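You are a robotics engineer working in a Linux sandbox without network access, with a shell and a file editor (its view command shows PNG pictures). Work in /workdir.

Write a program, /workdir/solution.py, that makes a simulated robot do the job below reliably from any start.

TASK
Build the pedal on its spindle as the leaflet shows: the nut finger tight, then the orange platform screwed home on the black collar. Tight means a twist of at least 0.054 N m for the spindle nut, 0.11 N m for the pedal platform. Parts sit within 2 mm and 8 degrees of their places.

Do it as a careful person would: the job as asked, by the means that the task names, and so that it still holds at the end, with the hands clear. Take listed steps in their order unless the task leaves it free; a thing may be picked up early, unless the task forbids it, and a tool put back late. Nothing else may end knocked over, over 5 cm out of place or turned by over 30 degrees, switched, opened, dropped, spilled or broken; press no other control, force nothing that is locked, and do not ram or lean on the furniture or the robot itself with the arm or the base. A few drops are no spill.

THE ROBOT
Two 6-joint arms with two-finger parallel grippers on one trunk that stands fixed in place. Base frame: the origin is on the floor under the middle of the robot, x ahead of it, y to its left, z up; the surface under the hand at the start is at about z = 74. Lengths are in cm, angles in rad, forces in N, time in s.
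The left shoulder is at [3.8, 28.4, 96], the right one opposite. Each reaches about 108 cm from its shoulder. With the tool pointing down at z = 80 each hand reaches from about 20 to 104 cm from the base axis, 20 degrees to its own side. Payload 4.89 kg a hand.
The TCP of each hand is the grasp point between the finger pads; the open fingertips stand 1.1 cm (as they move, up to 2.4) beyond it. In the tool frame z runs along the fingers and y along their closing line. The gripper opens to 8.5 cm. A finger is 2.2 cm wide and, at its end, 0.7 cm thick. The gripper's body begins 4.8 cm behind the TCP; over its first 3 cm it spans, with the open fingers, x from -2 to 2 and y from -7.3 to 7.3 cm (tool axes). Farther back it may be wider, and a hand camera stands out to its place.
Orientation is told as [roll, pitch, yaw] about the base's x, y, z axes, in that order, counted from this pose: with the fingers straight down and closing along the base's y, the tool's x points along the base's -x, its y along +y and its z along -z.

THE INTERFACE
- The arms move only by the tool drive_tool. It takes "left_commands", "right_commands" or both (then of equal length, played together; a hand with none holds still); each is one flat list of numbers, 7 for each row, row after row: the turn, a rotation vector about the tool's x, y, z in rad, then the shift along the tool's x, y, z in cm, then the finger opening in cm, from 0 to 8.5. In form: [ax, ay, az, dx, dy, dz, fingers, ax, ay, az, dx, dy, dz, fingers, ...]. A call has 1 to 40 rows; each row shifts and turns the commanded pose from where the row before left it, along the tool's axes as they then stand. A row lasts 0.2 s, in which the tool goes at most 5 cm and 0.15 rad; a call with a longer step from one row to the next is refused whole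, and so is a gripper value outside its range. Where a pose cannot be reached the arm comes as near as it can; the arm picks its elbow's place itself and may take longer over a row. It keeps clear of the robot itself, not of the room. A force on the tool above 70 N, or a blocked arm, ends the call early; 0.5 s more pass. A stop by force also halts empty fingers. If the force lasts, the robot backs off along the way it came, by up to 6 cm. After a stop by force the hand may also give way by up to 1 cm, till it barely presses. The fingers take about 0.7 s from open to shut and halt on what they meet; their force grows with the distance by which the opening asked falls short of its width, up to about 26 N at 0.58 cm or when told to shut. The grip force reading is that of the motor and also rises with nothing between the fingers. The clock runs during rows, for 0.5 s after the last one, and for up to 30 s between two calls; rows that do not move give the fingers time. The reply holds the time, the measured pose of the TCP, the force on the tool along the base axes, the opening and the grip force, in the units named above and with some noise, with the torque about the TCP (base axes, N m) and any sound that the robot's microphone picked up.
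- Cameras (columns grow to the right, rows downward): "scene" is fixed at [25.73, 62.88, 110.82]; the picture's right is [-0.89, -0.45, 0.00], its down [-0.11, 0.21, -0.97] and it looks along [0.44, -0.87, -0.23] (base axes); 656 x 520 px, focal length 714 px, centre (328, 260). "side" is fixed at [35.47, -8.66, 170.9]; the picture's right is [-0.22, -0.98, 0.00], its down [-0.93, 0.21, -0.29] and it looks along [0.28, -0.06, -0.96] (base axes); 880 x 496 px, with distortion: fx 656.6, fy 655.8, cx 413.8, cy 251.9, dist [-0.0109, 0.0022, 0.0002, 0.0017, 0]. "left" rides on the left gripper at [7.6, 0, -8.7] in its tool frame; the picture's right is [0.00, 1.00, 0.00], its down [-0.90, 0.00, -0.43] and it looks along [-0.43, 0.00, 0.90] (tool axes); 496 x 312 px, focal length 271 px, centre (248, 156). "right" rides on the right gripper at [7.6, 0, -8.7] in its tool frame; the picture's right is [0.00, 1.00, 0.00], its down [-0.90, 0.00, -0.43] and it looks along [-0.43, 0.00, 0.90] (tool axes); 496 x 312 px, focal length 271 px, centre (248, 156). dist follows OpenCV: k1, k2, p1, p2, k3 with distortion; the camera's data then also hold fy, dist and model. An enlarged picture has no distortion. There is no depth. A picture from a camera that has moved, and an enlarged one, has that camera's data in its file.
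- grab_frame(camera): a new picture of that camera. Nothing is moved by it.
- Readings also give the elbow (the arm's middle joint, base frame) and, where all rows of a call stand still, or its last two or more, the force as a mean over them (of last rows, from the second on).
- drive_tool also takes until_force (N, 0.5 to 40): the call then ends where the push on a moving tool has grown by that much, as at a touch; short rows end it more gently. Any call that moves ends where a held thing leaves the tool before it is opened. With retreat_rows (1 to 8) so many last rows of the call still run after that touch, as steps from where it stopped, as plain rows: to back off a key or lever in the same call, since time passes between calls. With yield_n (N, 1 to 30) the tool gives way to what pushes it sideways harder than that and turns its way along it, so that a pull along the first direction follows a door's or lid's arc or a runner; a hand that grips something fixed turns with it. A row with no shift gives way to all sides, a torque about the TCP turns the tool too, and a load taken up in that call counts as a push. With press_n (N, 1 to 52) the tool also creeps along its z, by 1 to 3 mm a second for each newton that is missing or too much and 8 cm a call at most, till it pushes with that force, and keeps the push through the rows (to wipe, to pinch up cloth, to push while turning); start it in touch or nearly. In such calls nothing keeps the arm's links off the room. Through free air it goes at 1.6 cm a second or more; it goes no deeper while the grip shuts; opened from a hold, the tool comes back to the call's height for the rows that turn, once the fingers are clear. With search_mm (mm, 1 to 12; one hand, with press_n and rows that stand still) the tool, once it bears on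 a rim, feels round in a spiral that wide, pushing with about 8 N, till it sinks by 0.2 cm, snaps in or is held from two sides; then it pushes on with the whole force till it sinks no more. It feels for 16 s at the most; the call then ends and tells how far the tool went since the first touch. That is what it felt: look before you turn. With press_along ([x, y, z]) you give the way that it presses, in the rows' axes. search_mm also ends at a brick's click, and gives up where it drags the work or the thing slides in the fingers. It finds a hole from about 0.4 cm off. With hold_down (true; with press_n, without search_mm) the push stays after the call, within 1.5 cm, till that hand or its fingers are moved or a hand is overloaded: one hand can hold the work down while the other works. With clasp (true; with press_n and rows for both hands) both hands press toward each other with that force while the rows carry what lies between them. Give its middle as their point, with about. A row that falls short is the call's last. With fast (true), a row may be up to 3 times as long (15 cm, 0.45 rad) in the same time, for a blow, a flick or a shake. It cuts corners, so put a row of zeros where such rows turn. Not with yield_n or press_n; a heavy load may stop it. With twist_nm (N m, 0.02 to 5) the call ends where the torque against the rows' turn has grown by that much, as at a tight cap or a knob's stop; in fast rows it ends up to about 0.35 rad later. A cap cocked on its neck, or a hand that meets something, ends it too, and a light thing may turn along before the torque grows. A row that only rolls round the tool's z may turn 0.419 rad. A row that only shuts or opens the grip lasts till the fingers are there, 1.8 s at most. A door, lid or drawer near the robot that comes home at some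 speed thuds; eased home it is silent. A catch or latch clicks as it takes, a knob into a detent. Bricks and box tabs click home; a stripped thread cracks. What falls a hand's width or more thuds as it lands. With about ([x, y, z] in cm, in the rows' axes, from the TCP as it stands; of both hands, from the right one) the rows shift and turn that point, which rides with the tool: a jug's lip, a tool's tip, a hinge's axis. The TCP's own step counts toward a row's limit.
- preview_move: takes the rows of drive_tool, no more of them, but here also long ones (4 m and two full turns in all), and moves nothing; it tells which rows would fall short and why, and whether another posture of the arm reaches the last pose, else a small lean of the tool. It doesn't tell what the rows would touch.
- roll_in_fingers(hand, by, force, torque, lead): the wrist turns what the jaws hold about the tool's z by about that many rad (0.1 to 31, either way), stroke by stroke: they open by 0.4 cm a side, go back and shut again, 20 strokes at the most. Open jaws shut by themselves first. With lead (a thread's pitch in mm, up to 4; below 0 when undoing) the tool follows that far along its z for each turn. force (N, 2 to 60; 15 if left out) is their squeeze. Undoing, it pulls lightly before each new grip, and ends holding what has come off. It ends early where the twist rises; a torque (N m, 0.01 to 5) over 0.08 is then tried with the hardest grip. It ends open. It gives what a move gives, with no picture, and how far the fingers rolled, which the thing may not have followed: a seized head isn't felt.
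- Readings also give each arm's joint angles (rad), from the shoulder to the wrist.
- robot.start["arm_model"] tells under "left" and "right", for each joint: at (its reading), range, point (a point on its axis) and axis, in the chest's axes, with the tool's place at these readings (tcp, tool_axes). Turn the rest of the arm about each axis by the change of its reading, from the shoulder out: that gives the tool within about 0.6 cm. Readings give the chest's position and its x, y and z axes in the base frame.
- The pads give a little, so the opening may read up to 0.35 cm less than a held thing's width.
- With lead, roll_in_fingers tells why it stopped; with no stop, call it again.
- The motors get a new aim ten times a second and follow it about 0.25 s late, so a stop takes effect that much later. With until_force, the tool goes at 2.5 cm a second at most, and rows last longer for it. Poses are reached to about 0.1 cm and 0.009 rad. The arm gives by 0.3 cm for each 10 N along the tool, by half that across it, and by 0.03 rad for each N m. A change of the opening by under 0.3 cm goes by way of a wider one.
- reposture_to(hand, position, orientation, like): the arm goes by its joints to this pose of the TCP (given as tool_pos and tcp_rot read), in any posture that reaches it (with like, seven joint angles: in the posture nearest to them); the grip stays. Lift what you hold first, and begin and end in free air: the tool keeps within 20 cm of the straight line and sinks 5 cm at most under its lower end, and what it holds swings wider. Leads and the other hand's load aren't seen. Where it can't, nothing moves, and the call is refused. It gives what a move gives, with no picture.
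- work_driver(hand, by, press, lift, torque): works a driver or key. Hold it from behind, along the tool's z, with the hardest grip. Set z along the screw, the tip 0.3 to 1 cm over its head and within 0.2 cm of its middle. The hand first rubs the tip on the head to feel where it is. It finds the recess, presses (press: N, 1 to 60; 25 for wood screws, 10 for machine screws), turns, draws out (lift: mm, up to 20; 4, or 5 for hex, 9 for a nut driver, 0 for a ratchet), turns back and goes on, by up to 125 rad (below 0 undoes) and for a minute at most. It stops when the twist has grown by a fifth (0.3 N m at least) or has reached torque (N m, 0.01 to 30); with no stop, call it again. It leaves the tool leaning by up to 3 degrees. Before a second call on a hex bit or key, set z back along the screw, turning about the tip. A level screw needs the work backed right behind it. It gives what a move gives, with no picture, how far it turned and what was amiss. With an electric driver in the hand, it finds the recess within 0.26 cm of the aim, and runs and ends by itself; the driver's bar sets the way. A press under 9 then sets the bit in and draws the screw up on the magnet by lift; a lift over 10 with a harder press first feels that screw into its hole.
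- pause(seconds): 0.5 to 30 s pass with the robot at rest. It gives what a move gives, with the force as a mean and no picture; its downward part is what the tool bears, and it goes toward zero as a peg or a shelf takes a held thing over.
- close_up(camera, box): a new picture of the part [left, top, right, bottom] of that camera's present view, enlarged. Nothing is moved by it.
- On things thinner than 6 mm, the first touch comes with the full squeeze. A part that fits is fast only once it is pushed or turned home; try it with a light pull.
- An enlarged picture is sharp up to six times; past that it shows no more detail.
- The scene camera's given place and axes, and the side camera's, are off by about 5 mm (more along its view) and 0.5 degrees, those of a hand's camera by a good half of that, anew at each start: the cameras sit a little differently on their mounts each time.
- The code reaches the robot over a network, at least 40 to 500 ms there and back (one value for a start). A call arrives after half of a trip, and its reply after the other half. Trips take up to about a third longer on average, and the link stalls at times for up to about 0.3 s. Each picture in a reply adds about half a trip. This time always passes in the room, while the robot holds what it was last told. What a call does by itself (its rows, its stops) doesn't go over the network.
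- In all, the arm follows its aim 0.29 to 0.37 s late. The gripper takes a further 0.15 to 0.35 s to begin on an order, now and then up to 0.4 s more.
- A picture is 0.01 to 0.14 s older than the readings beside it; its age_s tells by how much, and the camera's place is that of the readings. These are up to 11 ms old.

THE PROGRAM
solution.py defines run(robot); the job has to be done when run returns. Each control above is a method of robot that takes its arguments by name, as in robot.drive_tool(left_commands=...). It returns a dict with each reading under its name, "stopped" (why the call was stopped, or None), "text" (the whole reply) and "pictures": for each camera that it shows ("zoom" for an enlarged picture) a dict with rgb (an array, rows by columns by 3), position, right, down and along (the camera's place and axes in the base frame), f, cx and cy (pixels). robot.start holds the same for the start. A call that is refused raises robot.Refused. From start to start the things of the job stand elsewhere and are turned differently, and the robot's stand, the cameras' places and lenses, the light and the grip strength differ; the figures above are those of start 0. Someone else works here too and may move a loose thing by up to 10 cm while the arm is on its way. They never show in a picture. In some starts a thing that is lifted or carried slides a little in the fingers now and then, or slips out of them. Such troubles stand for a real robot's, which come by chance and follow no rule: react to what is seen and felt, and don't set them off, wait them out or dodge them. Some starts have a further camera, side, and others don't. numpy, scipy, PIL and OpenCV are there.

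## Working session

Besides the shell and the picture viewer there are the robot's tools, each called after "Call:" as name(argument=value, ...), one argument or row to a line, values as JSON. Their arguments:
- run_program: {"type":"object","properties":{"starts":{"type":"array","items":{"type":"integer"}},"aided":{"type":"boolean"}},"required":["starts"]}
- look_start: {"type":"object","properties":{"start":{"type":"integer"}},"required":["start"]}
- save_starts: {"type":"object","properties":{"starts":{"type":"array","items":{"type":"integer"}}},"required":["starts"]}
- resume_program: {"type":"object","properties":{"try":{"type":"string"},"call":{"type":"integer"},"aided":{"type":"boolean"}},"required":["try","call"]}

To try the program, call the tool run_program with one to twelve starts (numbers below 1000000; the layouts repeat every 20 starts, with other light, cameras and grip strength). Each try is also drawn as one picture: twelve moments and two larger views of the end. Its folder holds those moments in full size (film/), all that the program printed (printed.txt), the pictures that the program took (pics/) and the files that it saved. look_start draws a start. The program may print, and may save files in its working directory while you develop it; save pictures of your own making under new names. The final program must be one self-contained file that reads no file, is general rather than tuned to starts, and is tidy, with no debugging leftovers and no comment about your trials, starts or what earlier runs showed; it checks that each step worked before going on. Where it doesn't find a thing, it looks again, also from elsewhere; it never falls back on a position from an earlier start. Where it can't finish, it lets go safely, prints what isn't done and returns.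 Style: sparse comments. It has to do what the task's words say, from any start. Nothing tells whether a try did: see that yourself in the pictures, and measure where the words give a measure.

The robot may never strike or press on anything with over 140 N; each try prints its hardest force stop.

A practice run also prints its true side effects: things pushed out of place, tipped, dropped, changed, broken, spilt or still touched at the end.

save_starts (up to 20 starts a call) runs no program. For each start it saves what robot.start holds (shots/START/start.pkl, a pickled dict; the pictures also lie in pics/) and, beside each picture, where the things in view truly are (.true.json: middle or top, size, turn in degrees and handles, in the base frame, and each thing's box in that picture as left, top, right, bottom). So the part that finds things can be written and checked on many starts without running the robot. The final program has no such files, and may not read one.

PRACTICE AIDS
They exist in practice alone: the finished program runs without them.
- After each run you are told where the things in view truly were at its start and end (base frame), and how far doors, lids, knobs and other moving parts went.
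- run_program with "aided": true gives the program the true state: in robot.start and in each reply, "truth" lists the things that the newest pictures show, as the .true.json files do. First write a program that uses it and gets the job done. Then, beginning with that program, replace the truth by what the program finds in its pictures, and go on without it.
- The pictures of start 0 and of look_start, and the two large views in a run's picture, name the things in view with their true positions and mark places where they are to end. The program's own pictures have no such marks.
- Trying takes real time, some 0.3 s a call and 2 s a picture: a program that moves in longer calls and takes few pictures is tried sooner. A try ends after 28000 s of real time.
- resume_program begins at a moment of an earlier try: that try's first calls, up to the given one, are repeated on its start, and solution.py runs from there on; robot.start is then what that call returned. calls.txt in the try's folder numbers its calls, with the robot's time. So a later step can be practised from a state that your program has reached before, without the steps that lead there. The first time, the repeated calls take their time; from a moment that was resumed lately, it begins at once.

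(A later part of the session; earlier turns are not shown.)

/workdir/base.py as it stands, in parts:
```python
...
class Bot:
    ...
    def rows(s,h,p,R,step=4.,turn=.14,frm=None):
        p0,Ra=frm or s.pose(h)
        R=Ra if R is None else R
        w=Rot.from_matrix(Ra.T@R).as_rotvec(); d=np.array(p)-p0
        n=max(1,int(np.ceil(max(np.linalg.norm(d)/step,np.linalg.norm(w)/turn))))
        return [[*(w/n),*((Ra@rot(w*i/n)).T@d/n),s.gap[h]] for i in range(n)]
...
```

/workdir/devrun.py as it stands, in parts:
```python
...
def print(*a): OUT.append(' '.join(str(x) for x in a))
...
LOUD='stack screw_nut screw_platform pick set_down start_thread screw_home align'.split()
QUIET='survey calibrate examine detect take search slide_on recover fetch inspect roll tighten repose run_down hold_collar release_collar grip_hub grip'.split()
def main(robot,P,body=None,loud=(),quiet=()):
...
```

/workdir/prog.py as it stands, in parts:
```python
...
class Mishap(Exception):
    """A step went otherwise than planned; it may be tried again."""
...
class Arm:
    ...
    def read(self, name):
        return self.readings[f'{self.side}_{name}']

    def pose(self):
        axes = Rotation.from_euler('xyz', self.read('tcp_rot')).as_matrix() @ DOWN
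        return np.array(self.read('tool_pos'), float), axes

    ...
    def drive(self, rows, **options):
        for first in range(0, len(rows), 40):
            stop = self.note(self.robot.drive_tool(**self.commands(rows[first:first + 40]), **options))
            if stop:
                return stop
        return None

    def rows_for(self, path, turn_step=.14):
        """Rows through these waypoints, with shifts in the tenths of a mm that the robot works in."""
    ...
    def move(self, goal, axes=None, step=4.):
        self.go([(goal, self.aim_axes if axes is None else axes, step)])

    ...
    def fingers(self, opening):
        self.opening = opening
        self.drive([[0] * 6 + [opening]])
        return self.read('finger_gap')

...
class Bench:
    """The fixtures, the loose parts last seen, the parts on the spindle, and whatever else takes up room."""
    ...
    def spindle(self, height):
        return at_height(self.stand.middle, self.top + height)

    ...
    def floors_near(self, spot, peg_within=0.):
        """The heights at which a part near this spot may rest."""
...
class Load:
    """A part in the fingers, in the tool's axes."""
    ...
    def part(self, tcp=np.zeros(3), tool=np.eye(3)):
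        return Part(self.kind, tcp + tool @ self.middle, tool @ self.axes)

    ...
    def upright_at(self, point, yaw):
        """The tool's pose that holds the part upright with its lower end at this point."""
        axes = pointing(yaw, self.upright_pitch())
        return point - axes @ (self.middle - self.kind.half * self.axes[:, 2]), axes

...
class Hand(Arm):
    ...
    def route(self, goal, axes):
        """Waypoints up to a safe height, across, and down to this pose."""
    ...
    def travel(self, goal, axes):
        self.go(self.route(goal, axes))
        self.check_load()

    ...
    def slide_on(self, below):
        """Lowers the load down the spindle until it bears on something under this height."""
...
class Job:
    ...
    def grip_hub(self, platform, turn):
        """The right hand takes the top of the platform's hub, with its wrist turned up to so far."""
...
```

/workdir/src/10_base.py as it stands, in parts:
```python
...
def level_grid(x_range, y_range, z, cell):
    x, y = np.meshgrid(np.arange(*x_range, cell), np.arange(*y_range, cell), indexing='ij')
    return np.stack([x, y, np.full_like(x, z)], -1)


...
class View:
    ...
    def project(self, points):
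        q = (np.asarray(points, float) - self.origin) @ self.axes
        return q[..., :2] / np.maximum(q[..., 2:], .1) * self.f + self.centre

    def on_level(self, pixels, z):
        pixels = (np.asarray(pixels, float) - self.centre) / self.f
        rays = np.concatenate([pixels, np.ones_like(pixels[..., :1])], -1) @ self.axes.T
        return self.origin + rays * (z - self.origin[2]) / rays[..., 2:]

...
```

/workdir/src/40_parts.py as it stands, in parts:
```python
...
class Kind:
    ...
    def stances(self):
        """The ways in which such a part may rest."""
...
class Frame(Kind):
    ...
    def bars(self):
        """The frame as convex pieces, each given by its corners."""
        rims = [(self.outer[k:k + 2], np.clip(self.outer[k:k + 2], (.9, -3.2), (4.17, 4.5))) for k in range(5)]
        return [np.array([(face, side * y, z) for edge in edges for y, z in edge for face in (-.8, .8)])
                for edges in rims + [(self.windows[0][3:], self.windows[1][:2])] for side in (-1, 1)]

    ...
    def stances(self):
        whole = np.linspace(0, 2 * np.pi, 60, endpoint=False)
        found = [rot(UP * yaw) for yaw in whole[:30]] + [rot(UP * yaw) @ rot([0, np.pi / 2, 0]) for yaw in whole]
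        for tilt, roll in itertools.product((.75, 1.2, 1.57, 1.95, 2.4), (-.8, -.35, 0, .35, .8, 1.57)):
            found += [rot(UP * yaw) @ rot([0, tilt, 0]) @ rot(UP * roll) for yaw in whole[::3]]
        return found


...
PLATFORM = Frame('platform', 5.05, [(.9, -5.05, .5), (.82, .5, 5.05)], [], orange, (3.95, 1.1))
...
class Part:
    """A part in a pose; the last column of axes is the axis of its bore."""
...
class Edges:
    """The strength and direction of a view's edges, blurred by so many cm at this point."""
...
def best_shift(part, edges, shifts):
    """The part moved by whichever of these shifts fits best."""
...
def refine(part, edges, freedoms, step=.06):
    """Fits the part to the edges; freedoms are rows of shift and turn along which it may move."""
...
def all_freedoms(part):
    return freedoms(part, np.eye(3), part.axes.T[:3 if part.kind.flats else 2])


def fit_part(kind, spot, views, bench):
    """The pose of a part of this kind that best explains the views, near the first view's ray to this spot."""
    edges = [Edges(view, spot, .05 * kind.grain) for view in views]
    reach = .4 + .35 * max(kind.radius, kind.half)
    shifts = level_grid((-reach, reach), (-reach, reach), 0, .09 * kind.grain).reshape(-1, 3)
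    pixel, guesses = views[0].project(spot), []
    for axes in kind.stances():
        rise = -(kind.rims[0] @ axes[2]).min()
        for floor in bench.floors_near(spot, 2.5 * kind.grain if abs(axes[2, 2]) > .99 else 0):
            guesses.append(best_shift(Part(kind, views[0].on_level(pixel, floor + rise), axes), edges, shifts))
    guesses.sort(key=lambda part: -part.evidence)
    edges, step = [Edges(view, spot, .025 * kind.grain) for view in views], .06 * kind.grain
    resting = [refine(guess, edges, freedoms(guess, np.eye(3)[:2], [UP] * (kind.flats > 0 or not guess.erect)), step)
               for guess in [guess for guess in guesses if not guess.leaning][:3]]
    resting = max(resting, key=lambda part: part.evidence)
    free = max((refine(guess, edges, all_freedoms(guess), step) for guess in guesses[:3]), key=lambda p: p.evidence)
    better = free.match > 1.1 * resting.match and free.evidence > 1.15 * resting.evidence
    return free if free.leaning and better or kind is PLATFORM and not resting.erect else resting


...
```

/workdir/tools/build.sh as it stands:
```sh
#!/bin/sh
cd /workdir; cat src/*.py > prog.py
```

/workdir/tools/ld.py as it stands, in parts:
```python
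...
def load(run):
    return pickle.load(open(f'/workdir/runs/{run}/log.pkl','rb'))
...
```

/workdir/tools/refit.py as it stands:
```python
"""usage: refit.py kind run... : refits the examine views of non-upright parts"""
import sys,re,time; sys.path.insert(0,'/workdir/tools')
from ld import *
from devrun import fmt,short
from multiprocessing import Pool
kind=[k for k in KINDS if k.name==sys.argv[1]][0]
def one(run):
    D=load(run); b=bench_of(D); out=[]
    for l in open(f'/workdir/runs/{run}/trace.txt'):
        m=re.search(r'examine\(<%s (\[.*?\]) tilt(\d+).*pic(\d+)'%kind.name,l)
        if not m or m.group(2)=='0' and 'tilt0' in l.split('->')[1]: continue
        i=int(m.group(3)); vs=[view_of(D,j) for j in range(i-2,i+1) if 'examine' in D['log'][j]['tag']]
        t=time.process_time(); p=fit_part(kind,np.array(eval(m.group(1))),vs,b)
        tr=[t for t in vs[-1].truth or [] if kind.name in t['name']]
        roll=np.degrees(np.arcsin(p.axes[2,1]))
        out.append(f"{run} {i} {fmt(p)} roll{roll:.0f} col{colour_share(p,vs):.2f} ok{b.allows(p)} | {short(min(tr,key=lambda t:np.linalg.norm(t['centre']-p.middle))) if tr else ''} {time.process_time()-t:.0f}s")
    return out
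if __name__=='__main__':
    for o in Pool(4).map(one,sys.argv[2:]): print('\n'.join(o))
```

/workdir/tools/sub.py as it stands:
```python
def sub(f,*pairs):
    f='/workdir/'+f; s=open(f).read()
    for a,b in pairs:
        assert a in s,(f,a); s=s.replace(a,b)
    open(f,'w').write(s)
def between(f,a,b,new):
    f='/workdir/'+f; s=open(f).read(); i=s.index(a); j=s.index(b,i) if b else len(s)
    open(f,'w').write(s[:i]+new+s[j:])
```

View /workdir/view/b.png

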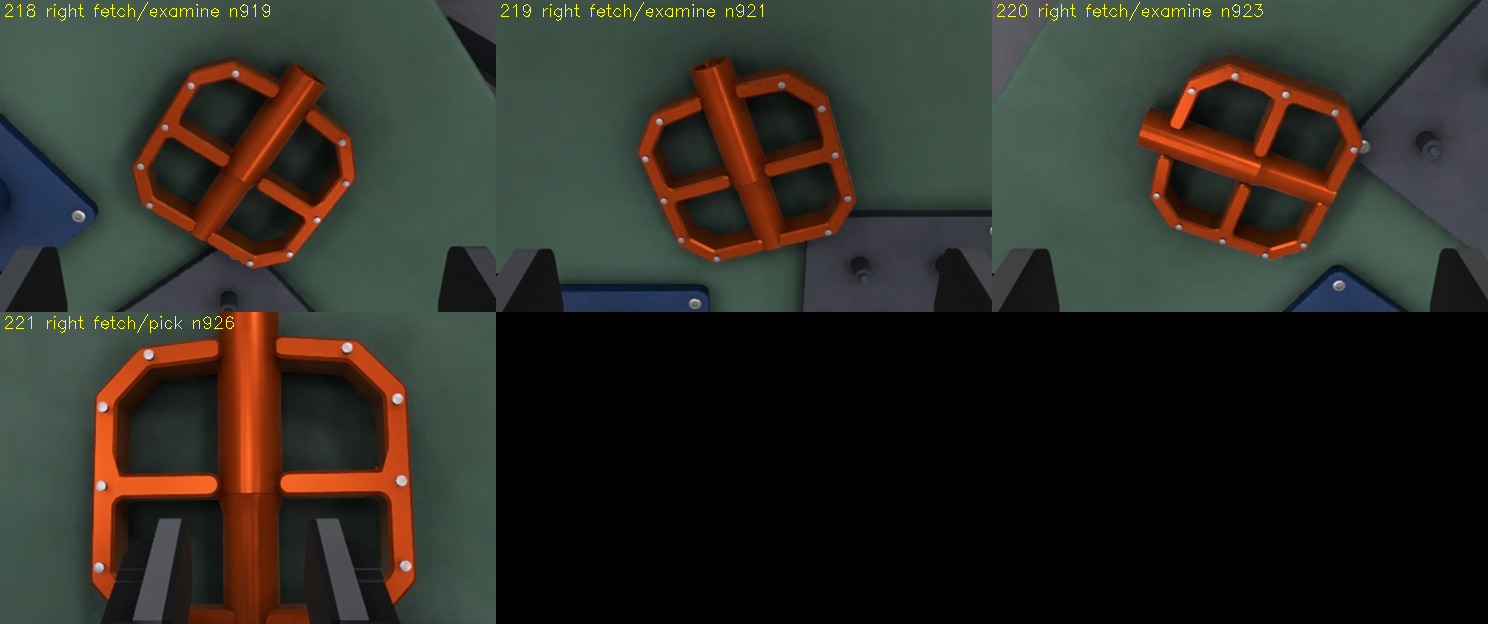

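```bash
cd /workdir && cat > /tmp/e3.py <<'EOF'
import sys; sys.path.insert(0,'/workdir/tools')
from sub import sub, between
between('src/40_parts.py','def fit_part(',"    edges, step = [Edges",'''def sift(guesses, views, spot, reach, grain):
    """The likeliest of these poses, each moved over the ground to where it fits best."""
    edges = [Edges(view, spot, .05 * grain) for view in views]
    shifts = level_grid((-reach, reach), (-reach, reach), 0, .09 * grain).reshape(-1, 3)
    return sorted((best_shift(guess, edges, shifts) for guess in guesses), key=lambda part: -part.evidence)[:80]


def fit_part(kind, spot, views, bench):
    """The pose of a part of this kind that best explains the views, near the first view's ray to this spot."""
    pixel, reach = views[0].project(spot), .4 + .35 * max(kind.radius, kind.half)
    guesses = [Part(kind, views[0].on_level(pixel, floor - (kind.rims[0] @ axes[2]).min()), axes)
               for axes in kind.stances()
               for floor in bench.floors_near(spot, 2.5 * kind.grain if abs(axes[2, 2]) > .99 else 0)]
    if kind is PLATFORM:
        guesses, reach = sift(guesses, views, spot, reach, 2.2 * kind.grain), .7
    guesses = sift(guesses, views, spot, reach, kind.grain)
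''')
sub('src/40_parts.py',("""               for guess in [guess for guess in guesses if not guess.leaning][:3]]
    resting = max(resting, key=lambda part: part.evidence)
    free = max((refine(guess, edges, all_freedoms(guess), step) for guess in guesses[:3]), key=lambda p: p.evidence)
""","""               for guess in [guess for guess in guesses if not guess.leaning][:3]]
    free = max((refine(guess, edges, all_freedoms(guess), step) for guess in guesses[:3]), key=lambda p: p.evidence)
    resting = max(resting, key=lambda part: part.evidence, default=free)
"""),
("for face in (-.8, .8)])","for face in (-1, 1)])"))
EOF
python3 /tmp/e3.py && sh tools/build.sh && sed -i 's/Pool(4)/Pool(2)/; s/if not m or m.group(2)==.0. and .tilt0. in l.split(.->.)\[1\]: continue/if not m or not ALL and m.group(2)=="0" and "tilt0" in l.split("->")[1]: continue/; s/^def one/import os; ALL=os.environ.get("ALL")\ndef one/' tools/refit.py && ALL=1 python3 tools/refit.py platform 030_start12 030_start3 030_start7 025_start0 025_start1 030_start13 030_start2
```

```text
030_start12 19 <platform [77.62, -14.02, 81.07] tilt0 yaw0 m0.50 e23.7> roll0 col0.84 okTrue | platform [77.7, -14.0, 81.0] y-90 t0 5s
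030_start12 169 <platform [77.64, -14.01, 81.07] tilt0 yaw180 m0.49 e22.9> roll0 col0.85 okTrue | platform [77.7, -14.0, 81.0] y-90 t0 5s
030_start12 178 <platform [71.38, -8.01, 75.77] tilt90 yaw-177 m0.57 e43.5> roll-3 col0.59 okTrue | platform [71.3, -8.0, 75.8] y179 t90 5s
030_start3 19 <platform [67.63, -18.99, 81.07] tilt0 yaw-180 m0.51 e24.2> roll0 col0.85 okTrue | platform [67.7, -19.0, 81.0] y-90 t0 5s
030_start3 189 <platform [67.64, -18.99, 81.07] tilt0 yaw-0 m0.52 e24.7> roll0 col0.86 okTrue | platform [67.7, -19.0, 81.0] y-90 t0 4s
030_start3 199 <platform [62.11, 7.41, 75.67] tilt92 yaw154 m0.56 e41.2> roll-1 col0.61 okTrue | platform [62.1, 7.4, 75.7] y-132 t92 5s
030_start3 206 <platform [62.1, 7.39, 75.68] tilt92 yaw157 m0.56 e41.2> roll-1 col0.60 okTrue | platform [62.1, 7.4, 75.7] y-132 t92 5s
030_start3 213 <platform [48.6, 5.59, 74.98] tilt91 yaw-119 m0.56 e42.2> roll-2 col0.58 okTrue | platform [48.6, 5.6, 75.0] y-89 t90 5s
030_start3 220 <platform [51.53, 5.05, 75.16] tilt88 yaw89 m0.57 e43.3> roll4 col0.58 okTrue | platform [51.5, 5.0, 75.2] y-71 t87 5s
030_start3 227 <platform [51.64, 5.12, 75.16] tilt89 yaw90 m0.57 e43.7> roll4 col0.58 okTrue | platform [51.6, 5.1, 75.2] y-72 t87 5s
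030_start3 234 <platform [51.73, 5.21, 75.19] tilt89 yaw90 m0.57 e43.5> roll4 col0.58 okTrue | platform [51.7, 5.2, 75.2] y-72 t87 5s
030_start3 241 <platform [51.96, 5.32, 75.18] tilt89 yaw88 m0.57 e44.2> roll4 col0.58 okTrue | platform [51.9, 5.3, 75.2] y-73 t87 4s
030_start3 248 <platform [51.94, 5.33, 75.18] tilt88 yaw88 m0.57 e44.2> roll5 col0.58 okTrue | platform [51.9, 5.3, 75.2] y-73 t87 4s
030_start3 255 <platform [52.04, 5.45, 75.16] tilt88 yaw89 m0.58 e44.2> roll5 col0.58 okTrue | platform [52.0, 5.4, 75.2] y-73 t87 5s
030_start7 19 <platform [67.64, -23.95, 81.05] tilt0 yaw0 m0.49 e22.8> roll0 col0.85 okTrue | platform [67.7, -24.0, 81.0] y-90 t0 5s
030_start7 157 <platform [67.66, -23.97, 81.05] tilt0 yaw0 m0.49 e22.8> roll0 col0.85 okTrue | platform [67.7, -24.0, 81.0] y-90 t0 5s
030_start7 164 <platform [49.97, -15.08, 74.93] tilt90 yaw136 m0.56 e41.5> roll3 col0.58 okTrue | platform [49.9, -15.1, 75.0] y128 t90 4s
030_start7 171 <platform [52.74, -11.65, 74.95] tilt91 yaw99 m0.56 e42.0> roll2 col0.59 okTrue | platform [52.7, -11.6, 75.0] y76 t90 5s
030_start7 178 <platform [50.22, -12.37, 74.93] tilt91 yaw119 m0.56 e41.9> roll2 col0.57 okTrue | platform [50.2, -12.4, 75.0] y90 t90 4s
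030_start7 185 <platform [51.68, -13.42, 74.93] tilt91 yaw-94 m0.56 e42.1> roll-2 col0.59 okTrue | platform [51.7, -13.4, 75.0] y110 t90 5s
030_start7 192 <platform [50.19, -12.46, 74.96] tilt91 yaw-122 m0.56 e42.1> roll-2 col0.57 okTrue | platform [50.2, -12.4, 75.0] y89 t90 5s
030_start7 199 <platform [51.9, -12.16, 74.95] tilt91 yaw95 m0.56 e42.0> roll2 col0.58 okTrue | platform [51.9, -12.2, 75.0] y69 t90 4s
030_start7 206 <platform [52.36, -13.7, 75.15] tilt89 yaw-73 m0.56 e43.0> roll-4 col0.58 okTrue | platform [52.3, -13.7, 75.2] y93 t88 4s
030_start7 213 <platform [49.82, -13.54, 79.05] tilt0 yaw175 m0.50 e23.6> roll0 col0.82 okTrue | platform [49.9, -13.5, 79.0] y85 t0 5s
025_start0 19 <platform [72.66, -28.96, 81.1] tilt0 yaw0 m0.52 e25.1> roll0 col0.86 okTrue | platform [72.7, -29.0, 81.0] y-90 t0 4s
025_start0 81 <platform [72.65, -28.95, 81.1] tilt0 yaw0 m0.53 e25.5> roll0 col0.85 okTrue | platform [72.7, -29.0, 81.0] y-90 t0 5s
025_start0 88 <platform [72.66, -28.92, 81.1] tilt0 yaw-0 m0.52 e25.2> roll0 col0.86 okTrue | platform [72.7, -29.0, 81.0] y-90 t0 5s
025_start1 17 <platform [67.63, -18.96, 81.07] tilt0 yaw-0 m0.52 e24.7> roll0 col0.85 okTrue | platform [67.7, -19.0, 81.0] y-90 t0 4s
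025_start1 93 <platform [67.65, -19.01, 81.07] tilt0 yaw-0 m0.51 e24.3> roll0 col0.84 okTrue | platform [67.7, -19.0, 81.0] y-90 t0 4s
030_start13 19 <platform [67.64, -19.02, 81.12] tilt0 yaw-0 m0.53 e25.5> roll0 col0.84 okTrue | platform [67.7, -19.0, 81.0] y-90 t0 4s
030_start13 150 <platform [67.66, -19.03, 81.12] tilt0 yaw0 m0.52 e25.3> roll0 col0.84 okTrue | platform [67.7, -19.0, 81.0] y-90 t0 5s
030_start13 157 <platform [67.66, -18.99, 81.12] tilt0 yaw167 m0.52 e25.6> roll0 col0.87 okTrue | platform [67.7, -19.0, 81.0] y-103 t0 4s
030_start2 19 <platform [67.64, -28.94, 81.08] tilt0 yaw0 m0.53 e25.5> roll0 col0.85 okTrue | platform [67.7, -29.0, 81.0] y-90 t0 4s
030_start2 128 <platform [67.66, -28.95, 81.08] tilt0 yaw0 m0.53 e25.7> roll0 col0.85 okTrue | platform [67.7, -29.0, 81.0] y-90 t0 5s
030_start2 135 <platform [67.63, -28.97, 81.08] tilt0 yaw0 m0.53 e25.8> roll0 col0.85 okTrue | platform [67.7, -29.0, 81.0] y-90 t0 5s
```

```bash
cd /workdir && cat >> devrun.py <<'EOF'
def platform_drops(P,spy,times,seed=0,stack=True):
    """The whole job, but the platform is taken off the spindle again and dropped along its usual way."""
    rng=np.random.default_rng(int(abs(spy.start['left_tool_pos'][0]*1e4+spy.start['right_tool_pos'][1]*1e3))+seed)
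    mount=P.Job.mount
    def mount2(job,h,kind,seat,put_on,tray):
        part=mount(job,h,kind,seat,put_on,tray)
        b=job.bench
        for _ in range(times if kind is P.PLATFORM else 0):
            job.grip_hub(part,1.5); h.load=P.Load(part,*h.pose()); h.load.gap=h.read('finger_gap'); b.fitted.pop()
            h.move(h.aim+7*P.UP,step=.7)
            peg=b.pegs[-2].place; f=rng.uniform(-.25,1.)
            try:
                h.travel(*h.load.upright_at(peg+(6.5 if f<0 else 14.5)*P.UP,0))
                path=h.route(*h.load.upright_at(b.spindle(P.TIP+1.5),0)); rows=h.rows_for(path); n=len(rows)
                k=int(rng.integers(0,5)) if f<0 else int(rng.integers(1,n-2))
                h.drive(rows[:k]+[list(r[:6])+[h.load.width+1.] for r in rows[k:k+3]])
            except P.Mishap as e: print('      real slip',e)
            h.aim,h.aim_axes=h.pose(); h.fingers(0)
            print('      DROP platform at',(h.pose()[0]-b.spindle(0)).round(1).tolist())
            fetch=P.Hand.fetch
            def once(s,*a):
                P.Hand.fetch=fetch; raise P.Mishap('injected')
            P.Hand.fetch=once
            try: part=mount(job,h,kind,seat,put_on,tray); print('RESULT platform ok')
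            except P.GiveUp as e: print('RESULT platform FAILED',e); raise
        return part
    P.Job.mount=mount2
    if not stack: P.Job.stack=P.Job.screw_nut=lambda *a: None; P.Job.screw_platform=lambda j: j.mount(j.right,P.PLATFORM,P.PLATFORM_SEAT,lambda: j.right.slide_on(P.TIP-2.3),j.bench.trays[1])
    P.run(spy)
EOF
sed -i "s/^QUIET='survey/QUIET='bring_over_spindle survey/" devrun.py
cat > solution.py <<'EOF'
import sys; sys.path.insert(0,'/workdir')
import prog, devrun
lo=prog.Bench.lookouts
prog.Bench.lookouts=lambda s,near: lo(s,near)[:9]
def run(robot): devrun.main(robot, prog, lambda spy: devrun.platform_drops(prog,spy,3))
EOF
```

```text
(no output)
```

Call:
run_program(
  starts=[2,5,9,11],
  aided=true,
)

```text
start 2: the program ran to its end; ended at 1231 s after 697 calls; force stops 0; side effects: none; picture: runs/031_start2/film.png
truly, at the start (base frame, cm): spindle seal middle [58.2, 6.5, 76.2], turned -90.0 degrees; lock collar middle [68.0, 1.5, 76.9], turned -90.0 degrees; pedal bearing middle [59.4, 2.3, 75.0], turned -90.0 degrees; pedal bearing middle [68.0, 6.5, 76.2], turned -87.0 degrees; bearing sleeve middle [63.2, 4.0, 77.1], turned -90.0 degrees; spindle nut middle [60.6, -25.6, 75.1], turned -66.0 degrees; pedal platform middle [67.7, -29.0, 81.0], turned -90.0 degrees; leaflet middle [88.5, -19.6, 87.3], turned -90.0 degrees; red plug middle [59.1, -48.6, 74.6], turned 0.0 degrees; yellow plug middle [52.7, -48.6, 74.6], turned 0.0 degrees; blue plug middle [62.3, -55.0, 74.6], turned 0.0 degrees; white plug middle [55.9, -55.0, 74.6], turned 0.0 degrees
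truly, at the end (base frame, cm): spindle seal middle [64.2, -12.0, 80.6], turned -89.0 degrees; lock collar middle [64.2, -12.0, 81.7], turned -90.0 degrees; pedal bearing middle [64.2, -12.0, 82.9], turned -125.0 degrees; pedal bearing middle [64.2, -12.0, 85.6], turned -47.0 degrees; bearing sleeve middle [64.2, -12.0, 84.3], turned -92.0 degrees; spindle nut middle [64.2, -12.0, 86.2], turned 87.0 degrees; pedal platform middle [65.0, -26.6, 75.8], turned -175.0 degrees; yellow plug middle [52.7, -48.6, 74.6], turned 0.0 degrees; red plug middle [59.1, -48.6, 74.6], turned 0.0 degrees; white plug middle [55.9, -55.0, 74.6], turned 0.0 degrees; blue plug middle [62.3, -55.0, 74.6], turned 0.0 degrees
Not done: platform (no platform is to be found where the fingers can take it).
END clock 1231.4 calls 697 pics 152

start 5: the program ran to its end; ended at 1288 s after 677 calls; force stops 0; side effects: pd body was dropped, not set down; picture: runs/031_start5/film.png
truly, at the start (base frame, cm): spindle seal middle [58.2, 21.5, 76.2], turned -90.0 degrees; lock collar middle [68.0, 16.5, 76.9], turned -90.0 degrees; pedal bearing middle [58.8, 17.9, 75.0], turned -94.0 degrees; pedal bearing middle [68.0, 21.5, 76.2], turned -90.0 degrees; bearing sleeve middle [63.2, 19.0, 77.1], turned -90.0 degrees; spindle nut middle [58.7, -11.9, 75.1], turned -102.0 degrees; pedal platform middle [67.7, -14.0, 81.0], turned -90.0 degrees; yellow plug middle [52.7, -33.6, 74.6], turned 0.0 degrees; red plug middle [59.1, -33.6, 74.6], turned 0.0 degrees; leaflet middle [84.3, 9.8, 87.3], turned -86.0 degrees
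truly, at the end (base frame, cm): spindle seal middle [64.2, 3.0, 80.6], turned -92.0 degrees; lock collar middle [64.2, 3.0, 81.7], turned -89.0 degrees; pedal bearing middle [64.2, 3.0, 82.9], turned -151.0 degrees; pedal bearing middle [64.2, 3.0, 85.6], turned -77.0 degrees; bearing sleeve middle [64.2, 3.0, 84.3], turned -77.0 degrees; spindle nut middle [64.2, 3.0, 86.2], turned 25.0 degrees; pedal platform middle [67.6, -0.8, 78.2], turned 28.0 degrees; yellow plug middle [52.7, -33.6, 74.6], turned 0.0 degrees; red plug middle [59.1, -33.6, 74.6], turned 0.0 degrees; white plug middle [55.9, -40.0, 74.6], turned 0.0 degrees; blue plug middle [62.3, -40.0, 74.6], turned 0.0 degrees
Not done: platform (no platform is to be found where the fingers can take it).
END clock 1287.9 calls 677 pics 145

start 9: the program ran to its end; ended at 1178 s after 695 calls; force stops 0; side effects: none; picture: runs/031_start9/film.png
truly, at the start (base frame, cm): spindle seal middle [58.2, 6.5, 76.2], turned -90.0 degrees; lock collar middle [68.0, 1.5, 76.9], turned -90.0 degrees; pedal bearing middle [59.3, 2.5, 75.0], turned -96.0 degrees; pedal bearing middle [67.3, 5.6, 75.0], turned -89.0 degrees; bearing sleeve middle [63.2, 4.0, 77.1], turned -90.0 degrees; spindle nut middle [59.3, -27.4, 75.1], turned -69.0 degrees; pedal platform middle [67.7, -29.0, 81.0], turned -90.0 degrees; yellow plug middle [52.7, -48.6, 74.6], turned 0.0 degrees; leaflet middle [83.5, -12.6, 87.3], turned -89.0 degrees; red plug middle [59.1, -48.6, 74.6], turned 0.0 degrees
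truly, at the end (base frame, cm): spindle seal middle [64.2, -12.0, 80.6], turned -92.0 degrees; lock collar middle [64.2, -12.0, 81.7], turned -93.0 degrees; pedal bearing middle [64.2, -12.0, 82.9], turned -134.0 degrees; pedal bearing middle [64.2, -12.0, 85.6], turned -134.0 degrees; bearing sleeve middle [64.2, -12.0, 84.3], turned -89.0 degrees; spindle nut middle [64.2, -12.0, 86.2], turned 0.0 degrees; pedal platform middle [68.4, -21.3, 75.6], turned 94.0 degrees; yellow plug middle [52.7, -48.6, 74.6], turned 0.0 degrees; red plug middle [59.1, -48.6, 74.6], turned 0.0 degrees; white plug middle [55.9, -55.0, 74.6], turned 0.0 degrees; blue plug middle [62.3, -55.0, 74.6], turned 0.0 degrees
Not done: platform (no platform is to be found where the fingers can take it).
END clock 1178.4 calls 695 pics 154

start 11: the program ran to its end; ended at 1060 s after 547 calls; force stops 0; side effects: none; picture: runs/031_start11/film.png
truly, at the start (base frame, cm): spindle seal middle [63.2, 11.5, 76.2], turned -90.0 degrees; lock collar middle [71.6, 12.7, 75.9], turned -175.0 degrees; pedal bearing middle [63.1, 8.0, 75.0], turned -90.0 degrees; pedal bearing middle [68.4, 6.1, 75.0], turned -99.0 degrees; bearing sleeve middle [68.2, 9.0, 77.1], turned -90.0 degrees; spindle nut middle [67.7, -26.7, 75.1], turned -97.0 degrees; pedal platform middle [72.7, -24.0, 81.0], turned -90.0 degrees; yellow plug middle [57.7, -43.6, 74.6], turned 0.0 degrees; red plug middle [64.1, -43.6, 74.6], turned 0.0 degrees; white plug middle [60.9, -50.0, 74.6], turned 0.0 degrees; blue plug middle [67.3, -50.0, 74.6], turned 0.0 degrees; leaflet middle [91.3, -7.0, 87.3], turned -89.0 degrees
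truly, at the end (base frame, cm): spindle seal middle [69.2, -7.0, 80.6], turned -115.0 degrees; lock collar middle [69.2, -7.0, 81.7], turned 56.0 degrees; pedal bearing middle [69.2, -7.0, 82.9], turned 8.0 degrees; pedal bearing middle [69.2, -7.0, 85.6], turned -35.0 degrees; bearing sleeve middle [69.2, -7.0, 84.3], turned -82.0 degrees; spindle nut middle [69.2, -7.0, 86.2], turned 83.0 degrees; pedal platform middle [69.2, -7.0, 87.2], turned -2.0 degrees; yellow plug middle [57.7, -43.6, 74.6], turned 0.0 degrees; red plug middle [64.1, -43.6, 74.6], turned 0.0 degrees; white plug middle [60.9, -50.0, 74.6], turned 0.0 degrees; blue plug middle [67.3, -50.0, 74.6], turned 0.0 degrees
Not done: platform (stopped in row 8 (right hand): the held thing left the tool; the commanded pose is now the measured one).
END clock 1059.5 calls 547 pics 110
```

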